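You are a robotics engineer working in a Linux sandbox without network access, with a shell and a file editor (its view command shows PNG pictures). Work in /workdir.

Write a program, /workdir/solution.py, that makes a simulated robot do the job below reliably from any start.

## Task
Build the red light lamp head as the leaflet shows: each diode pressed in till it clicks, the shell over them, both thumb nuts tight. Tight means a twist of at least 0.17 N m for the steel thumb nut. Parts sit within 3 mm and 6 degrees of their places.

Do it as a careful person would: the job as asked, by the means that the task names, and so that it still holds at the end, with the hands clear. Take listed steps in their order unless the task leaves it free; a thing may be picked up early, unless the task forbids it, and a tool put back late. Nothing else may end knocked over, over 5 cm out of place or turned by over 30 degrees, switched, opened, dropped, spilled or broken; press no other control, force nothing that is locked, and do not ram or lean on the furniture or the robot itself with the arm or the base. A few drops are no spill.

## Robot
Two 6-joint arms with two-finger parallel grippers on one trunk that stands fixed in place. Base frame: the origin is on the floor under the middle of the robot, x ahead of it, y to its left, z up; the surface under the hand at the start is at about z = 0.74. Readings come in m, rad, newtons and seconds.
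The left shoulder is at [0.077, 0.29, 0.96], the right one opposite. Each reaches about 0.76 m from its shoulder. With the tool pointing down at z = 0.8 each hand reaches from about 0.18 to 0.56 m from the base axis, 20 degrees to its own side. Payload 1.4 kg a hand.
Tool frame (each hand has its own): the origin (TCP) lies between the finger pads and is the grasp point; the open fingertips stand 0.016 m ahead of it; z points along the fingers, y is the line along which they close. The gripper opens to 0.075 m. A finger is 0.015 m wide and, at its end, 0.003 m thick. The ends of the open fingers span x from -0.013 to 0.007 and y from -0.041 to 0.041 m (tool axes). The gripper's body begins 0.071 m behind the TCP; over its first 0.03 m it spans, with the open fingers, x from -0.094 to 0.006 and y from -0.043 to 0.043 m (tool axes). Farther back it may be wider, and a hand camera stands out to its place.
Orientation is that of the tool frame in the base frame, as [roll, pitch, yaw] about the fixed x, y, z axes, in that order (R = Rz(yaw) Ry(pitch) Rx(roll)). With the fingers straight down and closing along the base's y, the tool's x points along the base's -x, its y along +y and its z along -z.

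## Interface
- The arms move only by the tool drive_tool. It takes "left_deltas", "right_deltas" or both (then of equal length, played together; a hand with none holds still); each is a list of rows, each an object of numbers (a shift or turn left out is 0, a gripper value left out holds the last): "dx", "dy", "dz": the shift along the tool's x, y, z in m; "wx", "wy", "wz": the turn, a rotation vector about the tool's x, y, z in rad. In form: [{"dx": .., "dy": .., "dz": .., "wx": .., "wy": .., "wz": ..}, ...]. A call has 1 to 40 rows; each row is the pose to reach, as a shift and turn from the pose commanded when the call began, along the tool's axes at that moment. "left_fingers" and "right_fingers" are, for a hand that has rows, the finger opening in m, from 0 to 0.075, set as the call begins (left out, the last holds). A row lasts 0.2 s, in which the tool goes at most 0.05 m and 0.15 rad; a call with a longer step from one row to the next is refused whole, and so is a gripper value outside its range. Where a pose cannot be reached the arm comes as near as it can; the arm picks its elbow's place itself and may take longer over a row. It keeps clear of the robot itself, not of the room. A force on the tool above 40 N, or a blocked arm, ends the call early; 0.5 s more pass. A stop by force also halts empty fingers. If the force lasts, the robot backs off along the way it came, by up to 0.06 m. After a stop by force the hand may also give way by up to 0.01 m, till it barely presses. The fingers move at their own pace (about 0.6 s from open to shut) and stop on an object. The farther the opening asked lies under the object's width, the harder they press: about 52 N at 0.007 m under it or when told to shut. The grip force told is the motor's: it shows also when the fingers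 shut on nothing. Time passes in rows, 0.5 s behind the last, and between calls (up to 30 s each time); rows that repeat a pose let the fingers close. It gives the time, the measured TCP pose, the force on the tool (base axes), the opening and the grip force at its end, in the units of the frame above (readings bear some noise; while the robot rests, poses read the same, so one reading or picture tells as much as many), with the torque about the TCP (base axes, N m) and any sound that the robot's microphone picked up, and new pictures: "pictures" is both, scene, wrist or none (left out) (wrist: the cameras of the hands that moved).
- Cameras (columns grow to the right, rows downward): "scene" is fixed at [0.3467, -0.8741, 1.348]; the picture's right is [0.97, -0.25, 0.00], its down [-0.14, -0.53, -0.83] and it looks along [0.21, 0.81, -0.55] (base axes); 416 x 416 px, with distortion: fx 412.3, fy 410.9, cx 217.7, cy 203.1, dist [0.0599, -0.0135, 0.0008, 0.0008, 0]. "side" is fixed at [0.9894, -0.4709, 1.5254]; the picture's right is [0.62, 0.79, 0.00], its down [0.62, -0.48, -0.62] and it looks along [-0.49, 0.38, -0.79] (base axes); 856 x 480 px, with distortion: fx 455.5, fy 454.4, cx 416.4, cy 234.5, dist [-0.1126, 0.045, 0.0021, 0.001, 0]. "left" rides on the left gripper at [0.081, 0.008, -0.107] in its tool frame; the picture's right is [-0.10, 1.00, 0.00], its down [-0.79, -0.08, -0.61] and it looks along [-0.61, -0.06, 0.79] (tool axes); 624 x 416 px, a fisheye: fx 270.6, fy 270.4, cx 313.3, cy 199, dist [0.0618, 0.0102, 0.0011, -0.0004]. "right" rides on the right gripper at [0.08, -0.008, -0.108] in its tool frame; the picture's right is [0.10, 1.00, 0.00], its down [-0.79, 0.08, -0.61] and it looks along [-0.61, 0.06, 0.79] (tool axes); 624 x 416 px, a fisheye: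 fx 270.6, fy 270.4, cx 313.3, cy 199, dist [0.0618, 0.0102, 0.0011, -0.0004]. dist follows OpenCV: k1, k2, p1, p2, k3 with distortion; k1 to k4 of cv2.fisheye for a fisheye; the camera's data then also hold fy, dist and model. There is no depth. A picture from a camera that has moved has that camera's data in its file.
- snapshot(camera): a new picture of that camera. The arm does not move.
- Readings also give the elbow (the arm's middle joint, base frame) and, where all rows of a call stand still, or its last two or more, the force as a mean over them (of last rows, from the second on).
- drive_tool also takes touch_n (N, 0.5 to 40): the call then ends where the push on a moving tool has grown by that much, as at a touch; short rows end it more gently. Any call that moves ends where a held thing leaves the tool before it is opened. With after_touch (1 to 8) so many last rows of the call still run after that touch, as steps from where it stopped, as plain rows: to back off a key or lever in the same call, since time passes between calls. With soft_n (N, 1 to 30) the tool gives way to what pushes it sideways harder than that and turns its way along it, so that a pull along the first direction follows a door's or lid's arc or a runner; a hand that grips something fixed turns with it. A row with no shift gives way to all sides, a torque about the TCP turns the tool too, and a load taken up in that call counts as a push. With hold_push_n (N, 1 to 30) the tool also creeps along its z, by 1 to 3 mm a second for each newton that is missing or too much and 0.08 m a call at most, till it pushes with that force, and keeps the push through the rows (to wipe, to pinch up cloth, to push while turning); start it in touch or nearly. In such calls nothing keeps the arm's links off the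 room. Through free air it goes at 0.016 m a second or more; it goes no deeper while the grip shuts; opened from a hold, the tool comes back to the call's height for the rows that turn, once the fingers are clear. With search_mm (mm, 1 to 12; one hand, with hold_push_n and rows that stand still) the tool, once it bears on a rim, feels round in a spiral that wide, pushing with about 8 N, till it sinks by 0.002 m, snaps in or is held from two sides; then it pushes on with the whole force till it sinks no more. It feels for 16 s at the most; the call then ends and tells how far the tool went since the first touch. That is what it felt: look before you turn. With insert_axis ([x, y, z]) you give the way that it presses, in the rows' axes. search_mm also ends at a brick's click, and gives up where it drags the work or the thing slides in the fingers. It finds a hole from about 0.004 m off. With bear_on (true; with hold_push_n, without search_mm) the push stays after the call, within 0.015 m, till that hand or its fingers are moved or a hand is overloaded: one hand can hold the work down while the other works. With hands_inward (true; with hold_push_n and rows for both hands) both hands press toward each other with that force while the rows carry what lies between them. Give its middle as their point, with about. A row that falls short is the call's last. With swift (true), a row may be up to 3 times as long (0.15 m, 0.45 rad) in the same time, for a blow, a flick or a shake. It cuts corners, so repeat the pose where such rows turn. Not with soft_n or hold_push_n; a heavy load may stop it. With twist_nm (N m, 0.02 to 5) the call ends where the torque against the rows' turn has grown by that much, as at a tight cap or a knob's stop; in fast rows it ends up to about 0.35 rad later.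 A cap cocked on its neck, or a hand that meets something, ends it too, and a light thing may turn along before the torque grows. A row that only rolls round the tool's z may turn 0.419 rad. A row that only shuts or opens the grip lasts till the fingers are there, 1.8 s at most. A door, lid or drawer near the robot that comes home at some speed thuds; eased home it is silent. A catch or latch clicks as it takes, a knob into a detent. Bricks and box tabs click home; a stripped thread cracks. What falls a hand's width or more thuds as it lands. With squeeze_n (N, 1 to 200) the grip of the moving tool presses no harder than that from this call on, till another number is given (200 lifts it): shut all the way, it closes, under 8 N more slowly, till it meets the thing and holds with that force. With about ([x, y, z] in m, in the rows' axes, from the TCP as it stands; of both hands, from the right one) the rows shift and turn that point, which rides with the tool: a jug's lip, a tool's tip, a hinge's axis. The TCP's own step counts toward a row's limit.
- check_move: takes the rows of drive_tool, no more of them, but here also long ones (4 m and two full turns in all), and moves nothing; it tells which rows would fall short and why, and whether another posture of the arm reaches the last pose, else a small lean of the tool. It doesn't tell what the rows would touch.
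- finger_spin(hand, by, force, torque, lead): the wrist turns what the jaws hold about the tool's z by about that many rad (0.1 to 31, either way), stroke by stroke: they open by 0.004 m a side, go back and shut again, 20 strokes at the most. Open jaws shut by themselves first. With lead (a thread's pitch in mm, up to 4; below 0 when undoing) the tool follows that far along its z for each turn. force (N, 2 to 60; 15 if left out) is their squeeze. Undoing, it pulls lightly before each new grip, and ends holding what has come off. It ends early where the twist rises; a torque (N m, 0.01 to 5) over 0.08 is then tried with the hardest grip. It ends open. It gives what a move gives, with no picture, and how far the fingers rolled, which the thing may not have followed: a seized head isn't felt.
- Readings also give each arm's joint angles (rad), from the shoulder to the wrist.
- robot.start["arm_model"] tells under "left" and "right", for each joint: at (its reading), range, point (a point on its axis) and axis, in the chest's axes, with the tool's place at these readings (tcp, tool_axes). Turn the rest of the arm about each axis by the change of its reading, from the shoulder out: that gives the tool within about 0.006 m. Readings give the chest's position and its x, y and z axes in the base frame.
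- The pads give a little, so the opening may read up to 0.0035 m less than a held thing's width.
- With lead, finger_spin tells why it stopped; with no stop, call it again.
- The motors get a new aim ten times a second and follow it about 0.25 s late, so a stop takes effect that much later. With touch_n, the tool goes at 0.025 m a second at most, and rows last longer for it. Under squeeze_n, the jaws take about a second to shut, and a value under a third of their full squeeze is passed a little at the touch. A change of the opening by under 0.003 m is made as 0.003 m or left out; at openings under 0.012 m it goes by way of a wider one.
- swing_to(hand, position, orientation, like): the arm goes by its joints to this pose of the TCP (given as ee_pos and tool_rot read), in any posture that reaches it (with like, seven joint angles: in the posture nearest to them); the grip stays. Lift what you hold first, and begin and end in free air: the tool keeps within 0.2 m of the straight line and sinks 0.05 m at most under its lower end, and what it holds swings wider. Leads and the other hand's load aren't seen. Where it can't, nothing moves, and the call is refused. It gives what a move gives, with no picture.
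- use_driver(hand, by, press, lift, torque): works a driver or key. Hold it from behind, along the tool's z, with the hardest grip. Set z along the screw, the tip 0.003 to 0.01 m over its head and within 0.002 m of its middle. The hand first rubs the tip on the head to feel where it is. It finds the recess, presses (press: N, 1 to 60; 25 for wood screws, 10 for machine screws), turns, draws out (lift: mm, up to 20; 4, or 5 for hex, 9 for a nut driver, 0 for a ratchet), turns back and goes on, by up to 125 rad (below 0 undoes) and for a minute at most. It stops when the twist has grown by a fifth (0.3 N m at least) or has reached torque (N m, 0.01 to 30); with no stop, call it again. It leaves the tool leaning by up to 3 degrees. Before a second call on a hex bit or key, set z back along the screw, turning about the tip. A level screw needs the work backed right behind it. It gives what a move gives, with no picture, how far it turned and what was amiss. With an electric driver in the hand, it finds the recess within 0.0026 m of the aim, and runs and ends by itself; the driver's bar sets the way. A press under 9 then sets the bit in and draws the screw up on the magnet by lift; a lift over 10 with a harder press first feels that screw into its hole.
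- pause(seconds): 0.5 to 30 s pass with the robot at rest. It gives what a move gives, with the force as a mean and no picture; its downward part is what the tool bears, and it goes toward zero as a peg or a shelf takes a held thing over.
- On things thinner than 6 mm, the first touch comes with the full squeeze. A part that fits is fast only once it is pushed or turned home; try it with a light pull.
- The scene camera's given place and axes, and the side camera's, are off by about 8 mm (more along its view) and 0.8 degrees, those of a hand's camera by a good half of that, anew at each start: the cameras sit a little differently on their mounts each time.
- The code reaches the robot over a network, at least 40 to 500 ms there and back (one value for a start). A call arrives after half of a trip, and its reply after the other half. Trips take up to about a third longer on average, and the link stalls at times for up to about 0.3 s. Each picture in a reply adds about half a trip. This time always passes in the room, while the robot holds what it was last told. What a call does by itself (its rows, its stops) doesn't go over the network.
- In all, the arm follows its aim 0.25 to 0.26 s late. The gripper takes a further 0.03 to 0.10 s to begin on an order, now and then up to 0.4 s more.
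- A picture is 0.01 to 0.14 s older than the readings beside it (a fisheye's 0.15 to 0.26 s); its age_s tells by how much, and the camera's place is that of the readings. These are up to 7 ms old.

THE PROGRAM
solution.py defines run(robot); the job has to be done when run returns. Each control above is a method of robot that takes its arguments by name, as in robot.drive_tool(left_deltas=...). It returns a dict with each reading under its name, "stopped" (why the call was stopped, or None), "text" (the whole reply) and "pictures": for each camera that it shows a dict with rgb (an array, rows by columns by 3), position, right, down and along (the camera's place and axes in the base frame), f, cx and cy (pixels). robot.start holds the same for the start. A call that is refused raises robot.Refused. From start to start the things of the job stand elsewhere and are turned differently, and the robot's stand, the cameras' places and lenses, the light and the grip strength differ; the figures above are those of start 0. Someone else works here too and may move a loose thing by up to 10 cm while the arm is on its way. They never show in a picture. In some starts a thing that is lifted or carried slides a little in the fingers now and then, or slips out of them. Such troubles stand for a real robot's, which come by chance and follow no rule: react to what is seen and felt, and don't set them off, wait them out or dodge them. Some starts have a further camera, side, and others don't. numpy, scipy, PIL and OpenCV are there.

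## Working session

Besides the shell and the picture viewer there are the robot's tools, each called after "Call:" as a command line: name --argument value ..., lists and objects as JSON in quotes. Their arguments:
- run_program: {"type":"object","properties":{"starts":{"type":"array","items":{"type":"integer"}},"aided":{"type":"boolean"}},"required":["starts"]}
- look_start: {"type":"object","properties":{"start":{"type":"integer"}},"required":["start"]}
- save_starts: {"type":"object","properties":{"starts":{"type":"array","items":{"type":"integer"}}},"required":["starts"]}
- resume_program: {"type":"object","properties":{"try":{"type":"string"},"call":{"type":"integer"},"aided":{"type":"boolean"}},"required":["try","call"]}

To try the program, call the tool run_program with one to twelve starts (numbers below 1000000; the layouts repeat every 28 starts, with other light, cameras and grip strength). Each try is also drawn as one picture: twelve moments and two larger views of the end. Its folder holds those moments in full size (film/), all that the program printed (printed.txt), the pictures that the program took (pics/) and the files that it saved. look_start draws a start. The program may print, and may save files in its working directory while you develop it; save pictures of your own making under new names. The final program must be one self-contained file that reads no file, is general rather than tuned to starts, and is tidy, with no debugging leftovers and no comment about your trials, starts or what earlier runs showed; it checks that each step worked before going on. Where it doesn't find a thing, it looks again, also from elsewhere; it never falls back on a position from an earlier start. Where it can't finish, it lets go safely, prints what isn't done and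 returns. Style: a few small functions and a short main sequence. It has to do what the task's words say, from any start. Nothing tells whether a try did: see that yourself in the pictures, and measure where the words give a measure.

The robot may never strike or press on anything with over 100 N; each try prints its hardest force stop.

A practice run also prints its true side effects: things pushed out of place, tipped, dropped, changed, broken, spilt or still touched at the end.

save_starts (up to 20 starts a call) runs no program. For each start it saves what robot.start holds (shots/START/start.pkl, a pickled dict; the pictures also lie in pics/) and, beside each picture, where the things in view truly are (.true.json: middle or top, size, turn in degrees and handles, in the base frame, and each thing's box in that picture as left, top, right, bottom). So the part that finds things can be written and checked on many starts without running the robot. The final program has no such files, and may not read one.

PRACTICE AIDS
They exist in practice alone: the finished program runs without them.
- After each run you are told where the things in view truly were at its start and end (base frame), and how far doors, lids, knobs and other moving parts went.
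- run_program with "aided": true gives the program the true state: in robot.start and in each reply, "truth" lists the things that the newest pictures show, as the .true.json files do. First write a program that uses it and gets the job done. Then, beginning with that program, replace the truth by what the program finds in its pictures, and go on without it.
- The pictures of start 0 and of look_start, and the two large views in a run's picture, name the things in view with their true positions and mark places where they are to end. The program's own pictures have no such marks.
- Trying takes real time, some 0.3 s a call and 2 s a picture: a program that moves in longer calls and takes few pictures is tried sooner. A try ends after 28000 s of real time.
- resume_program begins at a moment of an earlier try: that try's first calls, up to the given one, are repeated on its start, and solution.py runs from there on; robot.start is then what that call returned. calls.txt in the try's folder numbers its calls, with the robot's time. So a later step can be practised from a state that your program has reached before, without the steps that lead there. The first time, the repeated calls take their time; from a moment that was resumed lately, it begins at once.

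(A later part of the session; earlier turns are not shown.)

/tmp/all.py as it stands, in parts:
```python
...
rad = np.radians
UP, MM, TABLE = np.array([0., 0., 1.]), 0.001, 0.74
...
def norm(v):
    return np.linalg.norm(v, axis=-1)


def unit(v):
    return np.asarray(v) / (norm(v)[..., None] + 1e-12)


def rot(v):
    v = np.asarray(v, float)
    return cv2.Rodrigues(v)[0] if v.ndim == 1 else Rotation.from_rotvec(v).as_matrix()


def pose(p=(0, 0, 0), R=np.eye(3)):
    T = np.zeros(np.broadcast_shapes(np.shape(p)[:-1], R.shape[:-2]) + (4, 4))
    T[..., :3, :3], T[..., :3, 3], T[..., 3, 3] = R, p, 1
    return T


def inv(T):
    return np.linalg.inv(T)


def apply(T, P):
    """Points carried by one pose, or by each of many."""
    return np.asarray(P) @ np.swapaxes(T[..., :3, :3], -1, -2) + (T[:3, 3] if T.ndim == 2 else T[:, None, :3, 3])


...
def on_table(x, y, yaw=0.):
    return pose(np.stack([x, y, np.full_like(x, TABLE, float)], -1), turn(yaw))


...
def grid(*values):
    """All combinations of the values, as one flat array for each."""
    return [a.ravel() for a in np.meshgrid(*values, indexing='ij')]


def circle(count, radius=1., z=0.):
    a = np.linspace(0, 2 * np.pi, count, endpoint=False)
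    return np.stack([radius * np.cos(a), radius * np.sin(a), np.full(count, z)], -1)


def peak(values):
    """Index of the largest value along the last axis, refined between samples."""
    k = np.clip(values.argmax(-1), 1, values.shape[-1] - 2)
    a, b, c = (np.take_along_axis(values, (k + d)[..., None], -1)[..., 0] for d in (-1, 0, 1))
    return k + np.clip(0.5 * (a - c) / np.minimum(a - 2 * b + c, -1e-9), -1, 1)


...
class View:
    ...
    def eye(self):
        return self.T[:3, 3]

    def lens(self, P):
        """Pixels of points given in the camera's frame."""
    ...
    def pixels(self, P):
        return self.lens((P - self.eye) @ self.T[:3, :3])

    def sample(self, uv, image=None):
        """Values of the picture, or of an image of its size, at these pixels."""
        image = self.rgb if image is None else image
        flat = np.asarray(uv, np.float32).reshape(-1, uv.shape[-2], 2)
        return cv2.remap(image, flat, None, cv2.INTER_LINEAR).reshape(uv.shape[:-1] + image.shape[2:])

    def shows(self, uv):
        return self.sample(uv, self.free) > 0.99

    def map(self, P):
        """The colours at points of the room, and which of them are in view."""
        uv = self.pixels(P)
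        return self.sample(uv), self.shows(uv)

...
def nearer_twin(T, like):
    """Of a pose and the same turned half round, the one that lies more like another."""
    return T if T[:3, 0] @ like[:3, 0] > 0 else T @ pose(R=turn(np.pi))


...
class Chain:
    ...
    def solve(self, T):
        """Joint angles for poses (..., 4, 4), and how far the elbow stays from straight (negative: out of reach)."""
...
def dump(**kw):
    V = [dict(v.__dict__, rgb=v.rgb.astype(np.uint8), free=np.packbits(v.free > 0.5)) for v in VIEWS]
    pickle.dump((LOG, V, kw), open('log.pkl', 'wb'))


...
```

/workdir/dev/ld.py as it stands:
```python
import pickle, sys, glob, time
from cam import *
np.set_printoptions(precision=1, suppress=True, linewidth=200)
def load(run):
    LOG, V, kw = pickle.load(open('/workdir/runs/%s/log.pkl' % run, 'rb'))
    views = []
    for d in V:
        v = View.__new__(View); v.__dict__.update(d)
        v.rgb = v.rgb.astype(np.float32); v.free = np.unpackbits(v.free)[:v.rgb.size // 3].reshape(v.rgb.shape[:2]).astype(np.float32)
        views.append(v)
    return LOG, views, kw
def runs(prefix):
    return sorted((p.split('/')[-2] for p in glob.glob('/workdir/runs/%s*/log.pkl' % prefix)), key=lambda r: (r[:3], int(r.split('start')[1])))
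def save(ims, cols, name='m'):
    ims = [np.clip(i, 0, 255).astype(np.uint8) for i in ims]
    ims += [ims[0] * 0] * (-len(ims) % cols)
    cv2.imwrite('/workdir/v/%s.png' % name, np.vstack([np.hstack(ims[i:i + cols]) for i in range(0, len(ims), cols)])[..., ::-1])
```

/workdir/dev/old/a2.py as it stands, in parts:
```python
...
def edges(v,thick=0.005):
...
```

Call:
run_program --starts '[0,1,2,3,4,6,8,11,12,16]' --aided true

```text
start 0: the program ran to its end; ended at 228 s after 124 calls; force stops 0; side effects: none; picture: runs/024_start0/film.png
truly, at the start (base frame, m): lamp heat sink middle [0.477, -0.133, 0.767], turned 15.0 degrees; lamp shell middle [0.55, -0.342, 0.751], turned 0.0 degrees; red diode middle [0.416, 0.026, 0.748], turned -159.0 degrees; black diode middle [0.539, -0.003, 0.756], turned 38.0 degrees; black diode middle [0.451, 0.103, 0.752], turned -85.0 degrees; red diode middle [0.46, 0.14, 0.748], turned 74.0 degrees; red diode middle [0.571, 0.13, 0.748], turned -66.0 degrees; black diode middle [0.468, -0.004, 0.756], turned -147.0 degrees; black diode middle [0.614, 0.027, 0.759], turned -90.0 degrees; red diode middle [0.614, 0.073, 0.759], turned -90.0 degrees; steel thumb nut middle [0.587, -0.412, 0.751], turned 17.0 degrees; steel thumb nut middle [0.485, -0.262, 0.747], turned -152.0 degrees; diode tray middle [0.545, 0.05, 0.746], turned -90.0 degrees; shell tray middle [0.55, -0.37, 0.746], turned -90.0 degrees
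truly, at the end (base frame, m): lamp heat sink middle [0.477, -0.133, 0.767], turned 15.0 degrees; lamp shell middle [0.55, -0.342, 0.751], turned 0.0 degrees; red diode middle [0.416, 0.026, 0.748], turned -159.0 degrees; black diode middle [0.539, -0.003, 0.756], turned 38.0 degrees; black diode middle [0.451, 0.103, 0.752], turned -85.0 degrees; red diode middle [0.46, 0.14, 0.748], turned 74.0 degrees; red diode middle [0.571, 0.13, 0.748], turned -66.0 degrees; black diode middle [0.468, -0.004, 0.756], turned -147.0 degrees; black diode middle [0.614, 0.027, 0.759], turned -90.0 degrees; red diode middle [0.614, 0.073, 0.759], turned -90.0 degrees; steel thumb nut middle [0.587, -0.412, 0.751], turned 17.0 degrees; steel thumb nut middle [0.485, -0.262, 0.747], turned -152.0 degrees; shell tray middle [0.55, -0.37, 0.746], turned -90.0 degrees

start 1: the program ran to its end; ended at 239 s after 124 calls; force stops 0; side effects: none; picture: runs/024_start1/film.png
truly, at the start (base frame, m): lamp heat sink middle [0.516, -0.133, 0.767], turned -31.0 degrees; lamp shell middle [0.547, -0.343, 0.751], turned 1.0 degrees; red diode middle [0.569, -0.002, 0.756], turned -95.0 degrees; black diode middle [0.509, 0.105, 0.755], turned -121.0 degrees; black diode middle [0.569, 0.103, 0.756], turned -39.0 degrees; red diode middle [0.473, -0.003, 0.756], turned 177.0 degrees; red diode middle [0.448, 0.102, 0.755], turned 128.0 degrees; black diode middle [0.526, -0.004, 0.752], turned -88.0 degrees; black diode middle [0.614, 0.027, 0.759], turned -90.0 degrees; red diode middle [0.614, 0.073, 0.759], turned -90.0 degrees; steel thumb nut middle [0.508, -0.417, 0.751], turned -89.0 degrees; steel thumb nut middle [0.588, -0.416, 0.751], turned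 -89.0 degrees; diode tray middle [0.545, 0.05, 0.746], turned -90.0 degrees; shell tray middle [0.548, -0.371, 0.746], turned -89.0 degrees
truly, at the end (base frame, m): lamp heat sink middle [0.516, -0.133, 0.767], turned -31.0 degrees; lamp shell middle [0.547, -0.343, 0.751], turned 1.0 degrees; red diode middle [0.569, -0.002, 0.756], turned -95.0 degrees; black diode middle [0.509, 0.105, 0.755], turned -121.0 degrees; black diode middle [0.569, 0.103, 0.756], turned -39.0 degrees; red diode middle [0.473, -0.003, 0.756], turned 177.0 degrees; red diode middle [0.448, 0.102, 0.755], turned 128.0 degrees; black diode middle [0.526, -0.004, 0.752], turned -88.0 degrees; black diode middle [0.614, 0.027, 0.759], turned -90.0 degrees; red diode middle [0.614, 0.073, 0.759], turned -90.0 degrees; steel thumb nut middle [0.508, -0.417, 0.751], turned -89.0 degrees; steel thumb nut middle [0.588, -0.416, 0.751], turned -89.0 degrees; shell tray middle [0.548, -0.371, 0.746], turned -89.0 degrees

start 2: the program ran to its end; ended at 220 s after 124 calls; force stops 0; side effects: none; picture: runs/024_start2/film.png
truly, at the start (base frame, m): lamp heat sink middle [0.468, -0.046, 0.767], turned 172.0 degrees; lamp shell middle [0.5, -0.242, 0.751], turned 0.0 degrees; red diode middle [0.498, 0.203, 0.756], turned -118.0 degrees; black diode middle [0.395, 0.14, 0.756], turned -48.0 degrees; black diode middle [0.44, 0.097, 0.752], turned -92.0 degrees; red diode middle [0.552, 0.24, 0.748], turned -170.0 degrees; red diode middle [0.501, 0.097, 0.756], turned -147.0 degrees; black diode middle [0.396, 0.19, 0.756], turned -83.0 degrees; black diode middle [0.564, 0.127, 0.759], turned -90.0 degrees; red diode middle [0.564, 0.173, 0.759], turned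 -90.0 degrees; steel thumb nut middle [0.534, -0.15, 0.747], turned 61.0 degrees; steel thumb nut middle [0.54, -0.316, 0.751], turned -90.0 degrees; diode tray middle [0.495, 0.15, 0.746], turned -90.0 degrees; shell tray middle [0.5, -0.27, 0.746], turned -90.0 degrees
truly, at the end (base frame, m): lamp heat sink middle [0.468, -0.046, 0.767], turned 172.0 degrees; lamp shell middle [0.5, -0.242, 0.751], turned 0.0 degrees; red diode middle [0.498, 0.203, 0.756], turned -118.0 degrees; black diode middle [0.395, 0.14, 0.756], turned -48.0 degrees; black diode middle [0.44, 0.097, 0.752], turned -92.0 degrees; red diode middle [0.552, 0.24, 0.748], turned -170.0 degrees; red diode middle [0.501, 0.097, 0.756], turned -147.0 degrees; black diode middle [0.396, 0.19, 0.756], turned -83.0 degrees; black diode middle [0.564, 0.127, 0.759], turned -90.0 degrees; red diode middle [0.564, 0.173, 0.759], turned -90.0 degrees; steel thumb nut middle [0.534, -0.15, 0.747], turned 61.0 degrees; steel thumb nut middle [0.54, -0.316, 0.751], turned -90.0 degrees; shell tray middle [0.5, -0.27, 0.746], turned -90.0 degrees

start 3: the program ran to its end; ended at 275 s after 124 calls; force stops 0; side effects: none; picture: runs/024_start3/film.png
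truly, at the start (base frame, m): lamp heat sink middle [0.465, -0.046, 0.767], turned -134.0 degrees; lamp shell middle [0.494, -0.232, 0.751], turned 6.0 degrees; red diode middle [0.462, 0.095, 0.755], turned -68.0 degrees; black diode middle [0.362, 0.208, 0.748], turned 178.0 degrees; black diode middle [0.307, 0.113, 0.748], turned -126.0 degrees; red diode middle [0.518, 0.127, 0.759], turned -90.0 degrees; red diode middle [0.396, 0.17, 0.756], turned 48.0 degrees; black diode middle [0.533, 0.23, 0.748], turned -72.0 degrees; black diode middle [0.564, 0.127, 0.759], turned -90.0 degrees; red diode middle [0.564, 0.173, 0.759], turned -90.0 degrees; steel thumb nut middle [0.415, -0.303, 0.751], turned 164.0 degrees; steel thumb nut middle [0.568, -0.282, 0.751], turned -164.0 degrees; diode tray middle [0.495, 0.15, 0.746], turned -90.0 degrees; shell tray middle [0.497, -0.26, 0.746], turned -84.0 degrees
truly, at the end (base frame, m): lamp heat sink middle [0.465, -0.046, 0.767], turned -134.0 degrees; lamp shell middle [0.494, -0.232, 0.751], turned 6.0 degrees; red diode middle [0.462, 0.095, 0.755], turned -68.0 degrees; black diode middle [0.362, 0.208, 0.748], turned 178.0 degrees; black diode middle [0.307, 0.113, 0.748], turned -126.0 degrees; red diode middle [0.518, 0.127, 0.759], turned -90.0 degrees; red diode middle [0.396, 0.17, 0.756], turned 48.0 degrees; black diode middle [0.533, 0.23, 0.748], turned -72.0 degrees; black diode middle [0.564, 0.127, 0.759], turned -90.0 degrees; red diode middle [0.564, 0.173, 0.759], turned -90.0 degrees; steel thumb nut middle [0.415, -0.303, 0.751], turned 164.0 degrees; steel thumb nut middle [0.568, -0.282, 0.751], turned -164.0 degrees; shell tray middle [0.497, -0.26, 0.746], turned -84.0 degrees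; diode tray middle [0.495, 0.15, 0.746], turned -90.0 degrees

start 4: the program ran to its end; ended at 310 s after 164 calls; force stops 0; side effects: none; picture: runs/024_start4/film.png
truly, at the start (base frame, m): lamp heat sink middle [0.467, -0.141, 0.767], turned 34.0 degrees; lamp shell middle [0.497, -0.325, 0.751], turned -1.0 degrees; red diode middle [0.395, 0.139, 0.748], turned 36.0 degrees; black diode middle [0.411, -0.003, 0.756], turned 172.0 degrees; black diode middle [0.472, 0.073, 0.759], turned -90.0 degrees; red diode middle [0.518, -0.003, 0.752], turned 90.0 degrees; red diode middle [0.55, 0.135, 0.748], turned 90.0 degrees; black diode middle [0.498, 0.14, 0.748], turned 1.0 degrees; black diode middle [0.564, 0.027, 0.759], turned -90.0 degrees; red diode middle [0.564, 0.073, 0.759], turned -90.0 degrees; steel thumb nut middle [0.495, -0.399, 0.751], turned 166.0 degrees; steel thumb nut middle [0.535, -0.4, 0.751], turned -91.0 degrees; diode tray middle [0.495, 0.05, 0.746], turned -90.0 degrees; shell tray middle [0.496, -0.353, 0.746], turned -91.0 degrees
truly, at the end (base frame, m): lamp heat sink middle [0.467, -0.141, 0.767], turned 34.0 degrees; lamp shell middle [0.497, -0.325, 0.751], turned -1.0 degrees; red diode middle [0.395, 0.139, 0.748], turned 36.0 degrees; black diode middle [0.411, -0.003, 0.756], turned 172.0 degrees; black diode middle [0.472, 0.073, 0.759], turned -90.0 degrees; red diode middle [0.518, -0.003, 0.752], turned 90.0 degrees; red diode middle [0.55, 0.135, 0.748], turned 90.0 degrees; black diode middle [0.498, 0.14, 0.748], turned 1.0 degrees; black diode middle [0.564, 0.027, 0.759], turned -90.0 degrees; red diode middle [0.564, 0.073, 0.759], turned -90.0 degrees; steel thumb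 nut middle [0.495, -0.399, 0.751], turned 166.0 degrees; steel thumb nut middle [0.535, -0.4, 0.751], turned -91.0 degrees; shell tray middle [0.496, -0.353, 0.746], turned -91.0 degrees

start 6: the program ran to its end; ended at 260 s after 124 calls; force stops 0; side effects: none; picture: runs/024_start6/film.png
truly, at the start (base frame, m): lamp heat sink middle [0.551, -0.134, 0.767], turned -64.0 degrees; lamp shell middle [0.55, -0.342, 0.751], turned 0.0 degrees; red diode middle [0.524, 0.13, 0.748], turned 175.0 degrees; black diode middle [0.445, 0.074, 0.756], turned -98.0 degrees; black diode middle [0.462, -0.003, 0.756], turned -156.0 degrees; red diode middle [0.445, 0.031, 0.756], turned -90.0 degrees; red diode middle [0.431, 0.136, 0.748], turned -155.0 degrees; black diode middle [0.484, 0.103, 0.756], turned -154.0 degrees; black diode middle [0.614, 0.027, 0.759], turned -90.0 degrees; red diode middle [0.614, 0.073, 0.759], turned -90.0 degrees; steel thumb nut middle [0.633, -0.399, 0.751], turned 98.0 degrees; steel thumb nut middle [0.422, -0.404, 0.747], turned -109.0 degrees; diode tray middle [0.545, 0.05, 0.746], turned -90.0 degrees; shell tray middle [0.55, -0.37, 0.746], turned -90.0 degrees
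truly, at the end (base frame, m): lamp heat sink middle [0.551, -0.134, 0.767], turned -64.0 degrees; lamp shell middle [0.55, -0.342, 0.751], turned 0.0 degrees; red diode middle [0.524, 0.13, 0.748], turned 175.0 degrees; black diode middle [0.445, 0.074, 0.756], turned -98.0 degrees; black diode middle [0.462, -0.003, 0.756], turned -156.0 degrees; red diode middle [0.445, 0.031, 0.756], turned -90.0 degrees; red diode middle [0.431, 0.136, 0.748], turned -155.0 degrees; black diode middle [0.484, 0.103, 0.756], turned -154.0 degrees; black diode middle [0.614, 0.027, 0.759], turned -90.0 degrees; red diode middle [0.614, 0.073, 0.759], turned -90.0 degrees; steel thumb nut middle [0.633, -0.399, 0.751], turned 98.0 degrees; steel thumb nut middle [0.422, -0.404, 0.747], turned -109.0 degrees; shell tray middle [0.55, -0.37, 0.746], turned -90.0 degrees

start 8: the program ran to its end; ended at 259 s after 124 calls; force stops 0; side effects: none; picture: runs/024_start8/film.png
truly, at the start (base frame, m): lamp heat sink middle [0.464, -0.146, 0.767], turned -13.0 degrees; lamp shell middle [0.5, -0.342, 0.751], turned 0.0 degrees; red diode middle [0.449, -0.003, 0.755], turned 120.0 degrees; black diode middle [0.396, 0.01, 0.756], turned -150.0 degrees; black diode middle [0.455, 0.105, 0.755], turned 79.0 degrees; red diode middle [0.545, -0.003, 0.757], turned 103.0 degrees; red diode middle [0.447, 0.136, 0.748], turned 73.0 degrees; black diode middle [0.433, 0.155, 0.748], turned 128.0 degrees; black diode middle [0.564, 0.027, 0.759], turned -90.0 degrees; red diode middle [0.564, 0.073, 0.759], turned -90.0 degrees; steel thumb nut middle [0.46, -0.416, 0.751], turned -90.0 degrees; steel thumb nut middle [0.516, -0.409, 0.751], turned 86.0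 degrees; diode tray middle [0.495, 0.05, 0.746], turned -90.0 degrees; shell tray middle [0.5, -0.37, 0.746], turned -90.0 degrees
truly, at the end (base frame, m): lamp heat sink middle [0.464, -0.146, 0.767], turned -13.0 degrees; lamp shell middle [0.5, -0.342, 0.751], turned 0.0 degrees; red diode middle [0.449, -0.003, 0.755], turned 120.0 degrees; black diode middle [0.396, 0.01, 0.756], turned -150.0 degrees; black diode middle [0.455, 0.105, 0.755], turned 79.0 degrees; red diode middle [0.545, -0.003, 0.757], turned 103.0 degrees; red diode middle [0.447, 0.136, 0.748], turned 73.0 degrees; black diode middle [0.433, 0.155, 0.748], turned 128.0 degrees; black diode middle [0.564, 0.027, 0.759], turned -90.0 degrees; red diode middle [0.564, 0.073, 0.759], turned -90.0 degrees; steel thumb nut middle [0.46, -0.416, 0.751], turned -90.0 degrees; steel thumb nut middle [0.516, -0.409, 0.751], turned 86.0 degrees; shell tray middle [0.5, -0.37, 0.746], turned -90.0 degrees

start 11: the program crashed; ended at 19 s after 13 calls; force stops 0; side effects: none; picture: runs/024_start11/film.png
truly, at the start (base frame, m): lamp heat sink middle [0.421, -0.107, 0.767], turned -49.0 degrees; lamp shell middle [0.497, -0.299, 0.751], turned 1.0 degrees; red diode middle [0.545, 0.153, 0.756], turned -121.0 degrees; black diode middle [0.427, 0.045, 0.756], turned -40.0 degrees; black diode middle [0.505, 0.176, 0.748], turned 177.0 degrees; red diode middle [0.396, 0.118, 0.757], turned -170.0 degrees; red diode middle [0.405, 0.198, 0.748], turned 39.0 degrees; black diode middle [0.396, 0.083, 0.757], turned -175.0 degrees; black diode middle [0.564, 0.077, 0.759], turned -90.0 degrees; red diode middle [0.564, 0.123, 0.759], turned -90.0 degrees; steel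 thumb nut middle [0.458, -0.373, 0.751], turned -89.0 degrees; steel thumb nut middle [0.538, -0.372, 0.751], turned -89.0 degrees; diode tray middle [0.495, 0.1, 0.746], turned -90.0 degrees; shell tray middle [0.498, -0.327, 0.746], turned -89.0 degrees
truly, at the end (base frame, m): lamp heat sink middle [0.421, -0.107, 0.767], turned -49.0 degrees; lamp shell middle [0.497, -0.299, 0.751], turned 1.0 degrees; red diode middle [0.545, 0.153, 0.756], turned -121.0 degrees; black diode middle [0.427, 0.045, 0.756], turned -40.0 degrees; black diode middle [0.505, 0.176, 0.748], turned 177.0 degrees; red diode middle [0.396, 0.118, 0.757], turned -170.0 degrees; red diode middle [0.405, 0.198, 0.748], turned 39.0 degrees; black diode middle [0.396, 0.083, 0.757], turned -175.0 degrees; black diode middle [0.564, 0.077, 0.759], turned -90.0 degrees; red diode middle [0.564, 0.123, 0.759], turned -90.0 degrees; steel thumb nut middle [0.458, -0.373, 0.751], turned -89.0 degrees; steel thumb nut middle [0.538, -0.372, 0.751], turned -89.0 degrees; diode tray middle [0.495, 0.1, 0.746], turned -90.0 degrees; shell tray middle [0.498, -0.327, 0.746], turned -89.0 degrees
Traceback (most recent call last):
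  File "solution.py", line 735, in run
    calibrate_arms(robot, (R, L), things[0]); S = things[0].T
    ~~~~~~~~~~~~~~^^^^^^^^^^^^^^^^^^^^^^^^^^
  File "solution.py", line 689, in calibrate_arms
    views.append(sight_sink(arm, S, 8))
                 ~~~~~~~~~~^^^^^^^^^^^
  File "solution.py", line 659, in sight_sink
    arm.travel(T, fingers=OPEN)
    ~~~~~~~~~~^^^^^^^^^^^^^^^^^
  File "solution.py", line 578, in travel
    return self.drive([self.chain.fk(q) for q in [*way(at), q1, q1]], **options)
           ~~~~~~~~~~^^^^^^^^^^^^^^^^^^^^^^^^^^^^^^^^^^^^^^^^^^^^^^^^^^^^^^^^^^^
  File "solution.py", line 552, in drive
    reply = self.note(self.robot.drive_tool(**options))
                      ~~~~~~~~~~~~~~~~~~~~~^^^^^^^^^^^
Refused: row 1 steps farther than a row can; nothing moved

start 12: the program ran to its end; ended at 234 s after 124 calls; force stops 0; side effects: none; picture: runs/024_start12/film.png
truly, at the start (base frame, m): lamp heat sink middle [0.461, -0.187, 0.767], turned -84.0 degrees; lamp shell middle [0.503, -0.416, 0.751], turned -12.0 degrees; red diode middle [0.396, -0.011, 0.757], turned -90.0 degrees; black diode middle [0.349, 0.035, 0.748], turned 136.0 degrees; black diode middle [0.423, 0.091, 0.748], turned 121.0 degrees; red diode middle [0.526, -0.053, 0.757], turned 17.0 degrees; red diode middle [0.494, 0.079, 0.748], turned 161.0 degrees; black diode middle [0.553, 0.088, 0.748], turned -63.0 degrees; black diode middle [0.564, -0.023, 0.759], turned -90.0 degrees; red diode middle [0.564, 0.023, 0.759], turned -90.0 degrees; steel thumb nut middle [0.414, -0.468, 0.751], turned 27.0 degrees; steel thumb nut middle [0.59, -0.3, 0.747], turned -116.0 degrees; diode tray middle [0.495, 0.0, 0.746], turned -90.0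 degrees; shell tray middle [0.498, -0.443, 0.746], turned -102.0 degrees; leaflet middle [0.745, -0.096, 0.873], turned -84.0 degrees
truly, at the end (base frame, m): lamp heat sink middle [0.461, -0.187, 0.767], turned -84.0 degrees; lamp shell middle [0.503, -0.416, 0.751], turned -12.0 degrees; red diode middle [0.396, -0.011, 0.757], turned -90.0 degrees; black diode middle [0.349, 0.035, 0.748], turned 136.0 degrees; black diode middle [0.423, 0.091, 0.748], turned 121.0 degrees; red diode middle [0.526, -0.053, 0.757], turned 17.0 degrees; red diode middle [0.494, 0.079, 0.748], turned 161.0 degrees; black diode middle [0.553, 0.088, 0.748], turned -63.0 degrees; black diode middle [0.564, -0.023, 0.759], turned -90.0 degrees; red diode middle [0.564, 0.023, 0.759], turned -90.0 degrees; steel thumb nut middle [0.414, -0.468, 0.751], turned 27.0 degrees; steel thumb nut middle [0.59, -0.3, 0.747], turned -116.0 degrees; shell tray middle [0.498, -0.443, 0.746], turned -102.0 degrees

start 16: the program ran to its end; ended at 258 s after 124 calls; force stops 0; side effects: none; picture: runs/024_start16/film.png
truly, at the start (base frame, m): lamp heat sink middle [0.455, -0.106, 0.767], turned -70.0 degrees; lamp shell middle [0.5, -0.292, 0.751], turned 0.0 degrees; red diode middle [0.379, 0.188, 0.748], turned 128.0 degrees; black diode middle [0.459, 0.047, 0.756], turned -5.0 degrees; black diode middle [0.496, 0.047, 0.755], turned -151.0 degrees; red diode middle [0.518, 0.077, 0.759], turned -90.0 degrees; red diode middle [0.406, 0.153, 0.752], turned -89.0 degrees; black diode middle [0.486, 0.184, 0.753], turned 100.0 degrees; black diode middle [0.564, 0.077, 0.759], turned -90.0 degrees; red diode middle [0.564, 0.123, 0.759], turned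 -90.0 degrees; steel thumb nut middle [0.593, -0.2, 0.747], turned -116.0 degrees; steel thumb nut middle [0.587, -0.362, 0.751], turned -42.0 degrees; diode tray middle [0.495, 0.1, 0.746], turned -90.0 degrees; shell tray middle [0.5, -0.32, 0.746], turned -90.0 degrees
truly, at the end (base frame, m): lamp heat sink middle [0.455, -0.106, 0.767], turned -70.0 degrees; lamp shell middle [0.5, -0.292, 0.751], turned 0.0 degrees; red diode middle [0.379, 0.188, 0.748], turned 128.0 degrees; black diode middle [0.459, 0.047, 0.756], turned -5.0 degrees; black diode middle [0.496, 0.047, 0.755], turned -151.0 degrees; red diode middle [0.518, 0.077, 0.759], turned -90.0 degrees; red diode middle [0.406, 0.153, 0.752], turned -89.0 degrees; black diode middle [0.486, 0.184, 0.753], turned 100.0 degrees; black diode middle [0.564, 0.077, 0.759], turned -90.0 degrees; red diode middle [0.564, 0.123, 0.759], turned -90.0 degrees; steel thumb nut middle [0.593, -0.2, 0.747], turned -116.0 degrees; steel thumb nut middle [0.587, -0.362, 0.751], turned -42.0 degrees; shell tray middle [0.5, -0.32, 0.746], turned -90.0 degrees
```

```bash
cd /workdir; for d in runs/024_*; do echo $d $(cat $d/notes.txt | sed 's/np.float64//g'); done; du -sh runs; df -h . | tail -1
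```

```text
runs/024_start0 cal [6, 8] [(0.68), (0.72)] [ 471.6 -132.9] 15.345559024682402 diode 209.4664125442505 nut 265.3522036075592
runs/024_start1 cal [8, 8] [(0.93), (0.67)] [ 521.1 -129.2] -30.710591536003225 diode 226.14264154434204 nut 279.1494996547699
runs/024_start11
runs/024_start12 cal [8, 8] [(0.85), (1.01)] [ 460.6 -189.7] -84.81963911180908 diode 208.83942079544067 nut 267.9736998081207
runs/024_start16 cal [8, 8] [(0.79), (0.94)] [ 458.5 -104. ] -69.89731668491412 diode 228.005375623703 nut 280.9830310344696
runs/024_start2 cal [8, 7] [(0.94), (0.79)] [471. -47.3] -8.560571537298754 diode 206.27127313613892 nut 258.8080794811249
runs/024_start3 cal [8, 7] [(1.04), (0.88)] [457.4 -50.3] 45.18181994523112 diode 232.6434473991394 nut 297.31712555885315
runs/024_start4 cal [4, 6] [(0.48), (0.7)] [ 459.8 -139.3] 34.86035039721982 cal [6, 7] [(0.85), (0.94)] [ 460.3 -139.8] 34.776060552916924 diode 300.4606385231018 nut 346.34183716773987
runs/024_start6 cal [8, 8] [(0.82), (0.84)] [ 551.3 -136.2] -64.33839931692012 diode 226.89777779579163 nut 285.7951912879944
runs/024_start8 cal [8, 8] [(1.03), (0.94)] [ 457.6 -158.3] -14.457826538882266 diode 231.33177614212036 nut 287.91507720947266
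1.5G	runs
/dev/vda        252G  3.0G   79G   4% /cat: runs/024_start11/notes.txt: No such file or directory
```

```bash
cd /workdir/dev; cat > fit.py <<'EOF'
from room import *

# ---------------------------------------------------------------- fitting a thing's outline to pictures

# What may change in a fit: shifts along and turns about the base's x, y, z.
FREE, ON_TABLE, UPRIGHT, LEVEL = np.ones(6), np.array([1, 1, 0, 0, 0, 1]), np.array([1, 1, 1, 0, 0, 0]), np.array([1, 1, 1, 0, 0, 1])


def outline(view, P, count):
    """Points along the outline of a convex body as the view shows it, their pixels and the outward normals there."""
    local = (P - view.eye) @ view.T[:3, :3]
    hull = P[cv2.convexHull((local[:, :2] / np.maximum(local[:, 2:], 0.01)).astype(np.float32), returnPoints=False)[:, 0]]
    sides = np.roll(hull, -1, 0) - hull
    ends = np.cumsum(norm(np.cross(sides, unit(hull - view.eye))))
    at = np.interp((np.arange(count) + 0.5) / count * ends[-1], np.r_[0, ends], np.arange(len(ends) + 1))
    k = at.astype(int)
    Q = hull[k] + sides[k] * (at - k)[:, None]
    uv = view.pixels(Q)
    return Q, uv, unit(view.pixels(Q + 0.001 * sides[k]) - uv) @ [[0, -1], [1, 0]]


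def find_edges(view, uv, normal, span, shade):
    """How far out from these pixels a shade falls most steeply, and how plainly (0 to 1)."""
    offsets = np.arange(-round(span * 2) - 3, round(span * 2) + 4) / 2
    lines = uv[:, None] + offsets[:, None] * normal[:, None]
    rgb = view.sample(lines)
    inner, outer = (rgb[:, :-5] + rgb[:, 1:-4]) / 2, (rgb[:, 5:] + rgb[:, 4:-1]) / 2
    fall = shade(inner - outer)
    k = peak(fall * np.exp(-0.5 * ((offsets[2:-3] + 0.25) / (span + 1)) ** 2))
    plain = np.take_along_axis(fall / (20 + (inner + outer).mean(-1) / 2), k.round().astype(int)[:, None], 1)[:, 0]
    return offsets[2] + 0.25 + k / 2, np.clip(plain * 2.5, 0, 1) * view.shows(lines).all(1)


def fit_outline(views, points, T, free, shade, spans=(4, 3, 2, 1.5), count=40):
    """Moves a convex body onto its outline in the views, each of which may be a little off. Gives the pose and the match."""
    n, slides = 6 + 2 * len(views), np.zeros((len(views), 2))
    for span in spans:
        rows, misses, plain = [], [], []
        for k, view in enumerate(views):
            Q, uv, normal = outline(view, apply(T, points), count)
            scale = view.f[0] * MM / norm(T[:3, 3] - view.eye)
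            found, weight = find_edges(view, uv + slides[k], normal, span * scale, shade)
            slope = np.einsum('inj,nj->ni', view.pixels(Q + 0.01 * MM * np.eye(3)[:, None]) - uv, normal) * 100
            rows.append(np.c_[np.c_[slope, np.cross(Q - T[:3, 3], slope) / MM] * free, np.kron(np.eye(len(views))[k], normal)])
            misses.append(found + normal @ slides[k])
            plain.append(weight)
        J, miss, plain = np.vstack(rows), np.concatenate(misses), np.concatenate(plain)
        prior, left = np.diag(1 / np.r_[[3.] * 3, [0.15] * 3, [0.5] * (n - 6)] ** 2), miss
        for soft in (span, span / 2, 0.6):
            weight = plain / (1 + (left / soft) ** 2)
            x = np.linalg.solve(J.T * weight @ J + prior, J.T * weight @ miss)
            left = miss - J @ x
        T, slides = pose(T[:3, 3] + x[:3] * MM, rot(x[3:6]) @ T[:3, :3]), x[6:].reshape(-1, 2)
    return T, np.mean(plain * np.exp(-(left / 0.8) ** 2))
EOF
cat > diodev.py <<'EOF'
from fit import *

# ---------------------------------------------------------------- diodes in pictures

# A diode's frame lies in the middle of its length, with z from the pin to the lens.
HEAD = np.concatenate([circle(24, r * MM, z * MM) for z, r in ((-5.5, 8), (8.3, 8), (10.3, 7), (11.8, 4.3), (12.5, 1))])
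HEAD_MIDDLE, HALF_LENGTH, RADIUS = 0.003, 0.0125, 0.008
SHADES = {'red': lambda rgb: (rgb[..., 0] - 1.6 * rgb[..., 1]) / 1.5, 'black': lambda rgb: -(rgb[..., 0] + rgb[..., 1]) / 2}


def diode_pose(head, axis):
    """The pose of a diode with the middle of its head at a point."""
    x = unit(np.cross(axis, [0.01, 0.02, 1]))
    return pose(head - axis * HEAD_MIDDLE, np.stack([x, np.cross(axis, x), axis], -1))


def pin_evidence(views, T):
    """Above zero where gold shows at the pin's place, below where the pin should be in plain view and is not."""
    pin = apply(T, np.r_[circle(6, 1.5 * MM, -8 * MM), circle(6, 1.2 * MM, -10.5 * MM)])
    votes = []
    for view in views:
        rgb, seen = view.map(pin)
        gold = np.clip(((rgb[:, 1] - rgb[:, 2]) / (rgb.sum(1) + 30) - 0.12) * 20, -0.5, 1)
        sight = unit(view.eye - T[:3, 3]) @ T[:3, 2]
        votes.append(np.mean(gold * seen) * (sight < 0.6))
    return np.mean(votes)


def diode_starts(head, on_tray):
    """The ways in which a diode may rest, with what is free in each."""
    starts = [(diode_pose(head, UP), UPRIGHT), (diode_pose(head, -UP), UPRIGHT)]
    if not on_tray:
        return starts + [(diode_pose(np.r_[head[:2], TABLE + RADIUS], axis), LEVEL) for axis in circle(12)]
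    return starts + [(diode_pose(head, axis), FREE) for axis in np.r_[circle(12), circle(8, 0.6, 0.8), circle(8, 0.8, -0.6)]]


def fit_diode(views, head, colour, on_tray):
    """The pose of the diode whose head is near a point, and how well it matches the views."""
    def fitted(T, free, spans):
        T, match = fit_outline(views, HEAD, T, free, SHADES[colour], spans)
        return match + 0.2 * pin_evidence(views, T) + 0.03 * (free is UPRIGHT), T, free

    head = apply(fit_outline(views, np.r_[[circle(12, 0.0092 * np.cos(a), 0.0092 * np.sin(a)) for a in np.linspace(-1.3, 1.3, 7)]].reshape(-1, 3),
                             pose(head), UPRIGHT, SHADES[colour], (5, 4))[0], [0, 0, 0])
    rough = sorted((fitted(T, free, (3, 2)) for T, free in diode_starts(head, on_tray)), key=lambda f: -f[0])
    return max((fitted(T, free, (2, 1.5, 1.5, 1)) for _, T, free in rough[:5]), key=lambda f: f[0])
EOF
cat > a3.py <<'EOF'
from ld import *
from diodev import *
ims = []; t0 = time.time(); errs = []
nv = int(sys.argv[1]) if len(sys.argv) > 1 else 3
for run in runs('024'):
    LOG, V, kw = load(run)
    sink = [t for v in V for t in v.truth if 'sink' in t['name']][0]
    St = nearer_twin(on_table(*sink['centre'][:2], rad(sink['yaw'])), kw['S'])
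    off = (kw['S'][:3, 3] - St[:3, 3])
    tray = [t for v in V for t in v.truth if 'diode tray' in t['name']][0]['centre']
    for tag, t in kw['known'].items():
        if 'diode' not in tag: continue
        W = [v for v in V if v.tag == tag][:nv]
        c = np.array(t['centre']); on = abs(c[0] - tray[0]) < .115 and abs(c[1] - tray[1]) < .07
        col = t['name'].split()[0]
        p = c + off + UP * 0.002
        # crude centring, as the detector would give
        g = np.stack(grid(*[np.arange(-10, 11) * MM] * 2, [0]), -1)[:, None] + p + np.r_[circle(8, .005), circle(4, .002)]
        sc = sum(SHADES[col](v.map(g)[0]).mean(1) for v in W); p = g[sc.argmax()].mean(0)
        m, T, free = fit_diode(W, p, col, on)
        tilt = np.degrees(np.arccos(T[2, 2])); az = np.degrees(np.arctan2(T[1, 2], T[0, 2]))
        e = (tilt - t['tilt'], (az - t['yaw'] + 90) % 180 - 90 if t['tilt'] > 80 and t['tilt'] < 100 else 0)
        errs.append((*((T[:3, 3] - c - off) * 1e3), *e, m))
        bad = max(map(abs, e)) > 4 or m < 0.6
        if bad:
            print(run[4:], tag[-1], col, 'tilt', t['tilt'], 'err', np.array(errs[-1][:5]), '%.2f' % m, 'pin %.2f' % pin_evidence(W, T))
            for v in W:
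                uv = v.pixels(T[:3, 3]); im = cv2.resize(cv2.getRectSubPix(v.rgb, (50, 50), tuple(map(float, uv))), None, fx=3, fy=3, interpolation=cv2.INTER_CUBIC)
                for q in np.r_[outline(v, apply(T, HEAD), 30)[1], v.pixels(apply(T, [[0, 0, -.012], [0, 0, -.009]]))]: cv2.circle(im, tuple(((q - uv) * 3 + 74.5).round().astype(int)), 1, (0, 255, 255), -1)
                cv2.putText(im, run[9:] + ' ' + tag[-1], (2, 12), 0, 0.45, (255, 255, 0)); ims.append(im)
errs = np.array(errs); np.set_printoptions(precision=2); print(len(errs), 'median', np.median(errs, 0), 'mad', np.median(abs(errs), 0), (time.time() - t0) / len(errs))
if ims: save(ims[:84], 12)
EOF
python3 a3.py
```

```text
start0 0 red tilt 90 err [ -0.8   0.1  -2.5   0.  -89.1] 0.87 pin 0.36
start0 1 black tilt 90 err [ -3.    0.9  -1.3  -8.3 -86.2] 0.59 pin 0.46
start0 3 black tilt 91 err [ -0.1   1.2  -2.4  -1.9 -46.7] 0.71 pin 0.49
start0 4 black tilt 35 err [-1.8  1.  -1.1  0.8  0. ] 0.53 pin -0.09
start0 5 red tilt 90 err [ 0.3  1.9 -1.8  0.  -1.4] 0.55 pin 0.38
start0 6 black tilt 0 err [ 2.5  2.9  1.3 11.3  0. ] 0.54 pin 0.00
start0 7 red tilt 0 err [2.9 2.7 1.4 6.4 0. ] 0.51 pin 0.00
start1 0 red tilt 89 err [ -3.1   0.9   1.2   9.3 -63.9] 0.74 pin 0.32
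start1 2 black tilt 38 err [-3.2 -0.4 -1.4  1.   0. ] 0.53 pin -0.17
start1 3 black tilt 90 err [ -1.    0.7  -0.2   1.9 -88.1] 0.66 pin 0.53
start2 0 black tilt 28 err [ 1.4  1.8 -0.8 -0.7  0. ] 0.60 pin 0.00
start2 1 black tilt 25 err [ 1.6  1.3 -0.  -2.3  0. ] 0.57 pin -0.17
start2 2 black tilt 90 err [  2.6   0.6  -0.6   2.1 -89. ] 0.66 pin 0.42
start2 7 red tilt 0 err [ 2.7  0.4 -2.1  4.9  0. ] 0.80 pin 0.00
start3 1 black tilt 90 err [ 2.   1.5  1.5  0.  89.7] 0.58 pin 0.38
start4 0 red tilt 90 err [ -1.6   1.2  -1.2   0.  -89.1] 0.71 pin 0.52
start4 1 black tilt 34 err [-0.6  0.1 -1.8  2.   0. ] 0.46 pin -0.14
start4 2 black tilt 0 err [-0.5  1.4 -2.3  2.7  0. ] 0.60 pin 0.00
start4 4 red tilt 90 err [  1.6  -1.1  -0.9  -2.2 -88.8] 0.76 pin 0.66
start4 7 red tilt 0 err [ 2.  -0.4  0.5 12.8  0. ] 0.51 pin 0.00
start6 2 black tilt 28 err [-0.1  0.9  0.7 -1.9  0. ] 0.52 pin -0.17
start6 3 black tilt 35 err [ 0.9  0.9  0.1 -2.4  0. ] 0.57 pin 0.00
start6 5 red tilt 90 err [ 1.6  2.2  0.8  0.  88.4] 0.71 pin 0.54
start6 7 red tilt 0 err [1.4 1.2 1.2 6.7 0. ] 0.77 pin 0.00
start8 1 black tilt 90 err [  5.8   2.1  -1.2   0.  -90. ] 0.72 pin 0.47
start12 0 black tilt 90 err [ 2.   1.8 -0.6  0.  89.8] 0.80 pin 0.65
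start12 4 red tilt 0 err [1.2 0.8 0.1 6.  0. ] 0.76 pin 0.00
start16 1 red tilt 90 err [-1.   1.7  1.  -1.1 86.5] 0.78 pin 0.75
start16 3 black tilt 162 err [-1.7  1.5  1.7 18.   0. ] 0.58 pin 0.73
72 median [ 1.34  1.34 -0.6   0.    0.    0.72] mad [1.75 1.34 1.09 0.65 0.   0.72] 0.13499973879920113
```

View /workdir/v/m.png

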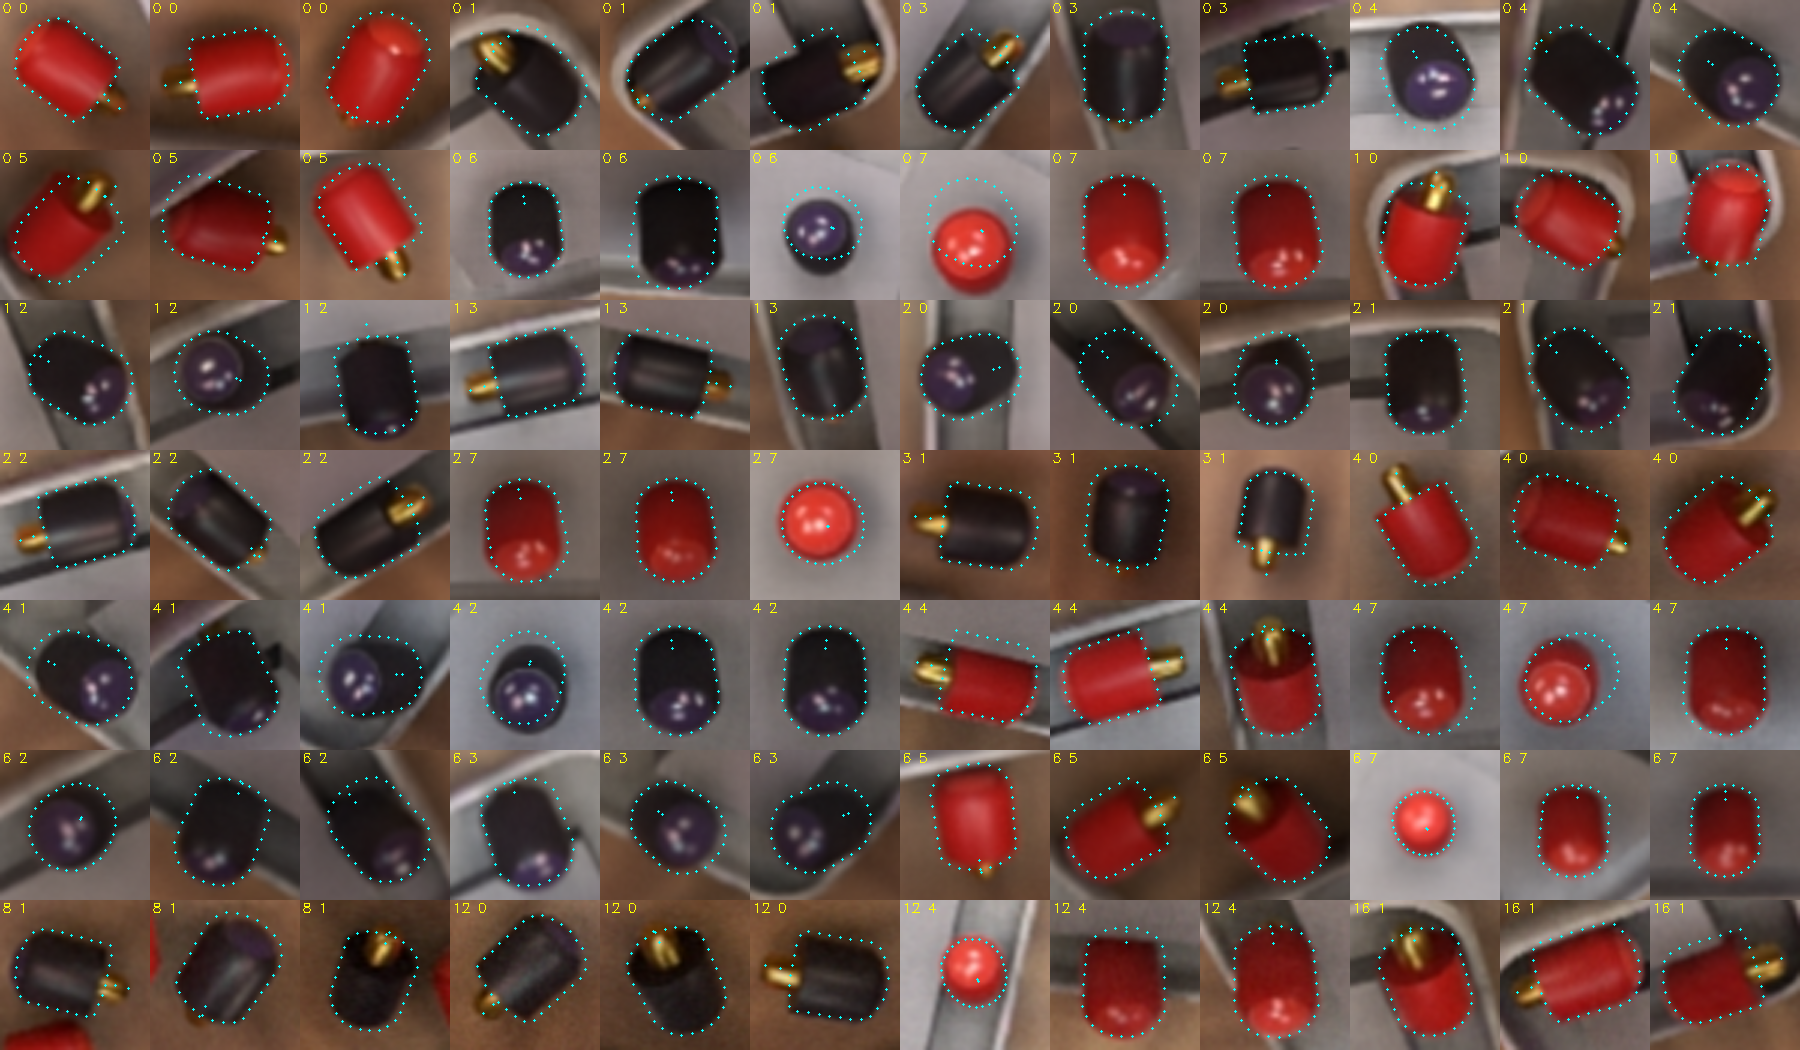

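```bash
cd /workdir/dev; python3 - <<'EOF'
s = open('fit.py').read()
s = s.replace('def fit_outline(views, points, T, free, shade, spans=(4, 3, 2, 1.5), count=40):', 'def fit_outline(views, points, T, free, shade, spans, slides=0, count=40):')
s = s.replace('''each of which may be a little off. Gives the pose and the match."""''', '''each of which may have slid by some pixels.

    The spans tell in mm how far each round seeks the edges. Gives the match (0 to 1), the pose and the slides.
    """''')
s = s.replace("np.zeros((len(views), 2))\n", "np.zeros((len(views), 2)) + slides\n").replace("[0.5] * (n - 6)", "[1.2] * (n - 6)")
s = s.replace("return T, np.mean(plain * np.exp(-(left / 0.8) ** 2))", "return np.mean(plain * np.exp(-(left / 0.8) ** 2)), T, slides")
open('fit.py', 'w').write(s)
s = open('diodev.py').read()
s = s[:s.index('def fit_diode')] + '''def fit_diode(views, head, colour, on_tray):
    """How well the diode whose head is near a point matches the views, and its pose."""
    def fitted(T, free, spans, slides):
        match, T, slides = fit_outline(views, HEAD, T, free, SHADES[colour], spans, slides)
        return match + 0.2 * pin_evidence(views, T) + 0.03 * (free is UPRIGHT), T, free, slides

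    _, ball, slides = fit_outline(views, BALL, pose(head), UPRIGHT, SHADES[colour], (6, 5, 4))
    rough = sorted((fitted(T, free, (3, 2), slides) for T, free in diode_starts(ball[:3, 3], on_tray)), key=lambda f: -f[0])
    return max((fitted(T, free, (2, 1.5, 1.5, 1), slides) for _, T, free, slides in rough[:5]), key=lambda f: f[0])
'''
s = s.replace("HEAD_MIDDLE, ", "BALL = np.concatenate([circle(16, np.cos(a), np.sin(a)) for a in np.linspace(-1.4, 1.4, 9)]) * 0.009\nHEAD_MIDDLE, ")
open('diodev.py', 'w').write(s)
s = open('a3.py').read()
s = s.replace("m, T, free = fit_diode(W, p, col, on)", "m, T, free, sl = fit_diode(W, p, col, on); FITS.append((run, tag, col, T, free, sl, t))").replace("errs = []", "errs = []; FITS = []")
s = s.replace("(az - t['yaw'] + 90) % 180 - 90", "(az - t['yaw'] + 45) % 90 - 45").replace("for v in W:\n                uv", "for v, d in zip(W, sl):\n                uv").replace("((q - uv) * 3", "((q + d - uv) * 3")
s += "pickle.dump(FITS, open('/tmp/fits.pkl', 'wb')); print('slides', np.percentile(np.concatenate([norm(f[5]) for f in FITS]), [50, 90, 100]))\n"
open('a3.py', 'w').write(s)
EOF
python3 a3.py | tail -2; cat > a4.py <<'EOF'
from ld import *
from diodev import *
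FITS = pickle.load(open('/tmp/fits.pkl', 'rb'))
acc = {'red': [], 'black': []}; cache = {}
for run, tag, col, T, free, sl, t in FITS:
    if run not in cache: cache = {run: load(run)}
    for v, d in zip([v for v in cache[run][1] if v.tag == tag], sl):
        Q, uv, n = outline(v, apply(T, HEAD), 80); sc = v.f[0] * MM / norm(T[:3, 3] - v.eye)
        f, w = find_edges(v, uv + d, n, 1.5 * sc, SHADES[col])
        L = apply(inv(T), Q)
        acc[col] += [(z * 1e3, e / sc) for z, e, k in zip(L[:, 2], f, w) if k > 0.7]
for col, a in acc.items():
    a = np.array(a); print(col, [(z, round(float(np.median(a[abs(a[:, 0] - z) < 0.6, 1])), 2)) for z in (-5.5, -3, 0, 3, 6, 8.3, 9.3, 10.3, 11.5, 12.3)])
EOF
python3 a4.py
```

```text
Traceback (most recent call last):
  File "/workdir/dev/a3.py", line 2, in <module>
    from diodev import *
  File "/workdir/dev/diodev.py", line 15
    return pose(head - axis * BALL = np.concatenate([circle(16, np.cos(a), np.sin(a)) for a in np.linspace(-1.4, 1.4, 9)]) * 0.009
                ^^^^^^^^^^^^^^^^^^^^
SyntaxError: expression cannot contain assignment, perhaps you meant "=="?
Traceback (most recent call last):
  File "/workdir/dev/a4.py", line 2, in <module>
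    from diodev import *
  File "/workdir/dev/diodev.py", line 15
    return pose(head - axis * BALL = np.concatenate([circle(16, np.cos(a), np.sin(a)) for a in np.linspace(-1.4, 1.4, 9)]) * 0.009
                ^^^^^^^^^^^^^^^^^^^^
SyntaxError: expression cannot contain assignment, perhaps you meant "=="?
```

```bash
cd /workdir/dev; python3 - <<'EOF'
s = open('diodev.py').read()
s = s.replace("axis * BALL = np.concatenate([circle(16, np.cos(a), np.sin(a)) for a in np.linspace(-1.4, 1.4, 9)]) * 0.009\n", "axis * ")
open('diodev.py', 'w').write(s)
EOF
python3 a3.py | tail -2; python3 a4.py
```

```text
72 median [ 1.57  1.27 -1.13  0.    0.    0.78] mad [1.82 1.28 1.39 0.   0.   0.78] 0.1369536452823215
slides [1.03 1.95 4.09]
red [(-5.5, -0.22), (-3, -0.16), (0, -0.14), (3, -0.13), (6, -0.13), (8.3, -0.14), (9.3, -0.31), (10.3, -0.21), (11.5, -0.08), (12.3, 0.06)]
black [(-5.5, -0.18), (-3, -0.14), (0, -0.13), (3, -0.13), (6, -0.11), (8.3, -0.11), (9.3, -0.27), (10.3, -0.2), (11.5, 0.01), (12.3, 0.07)]
```

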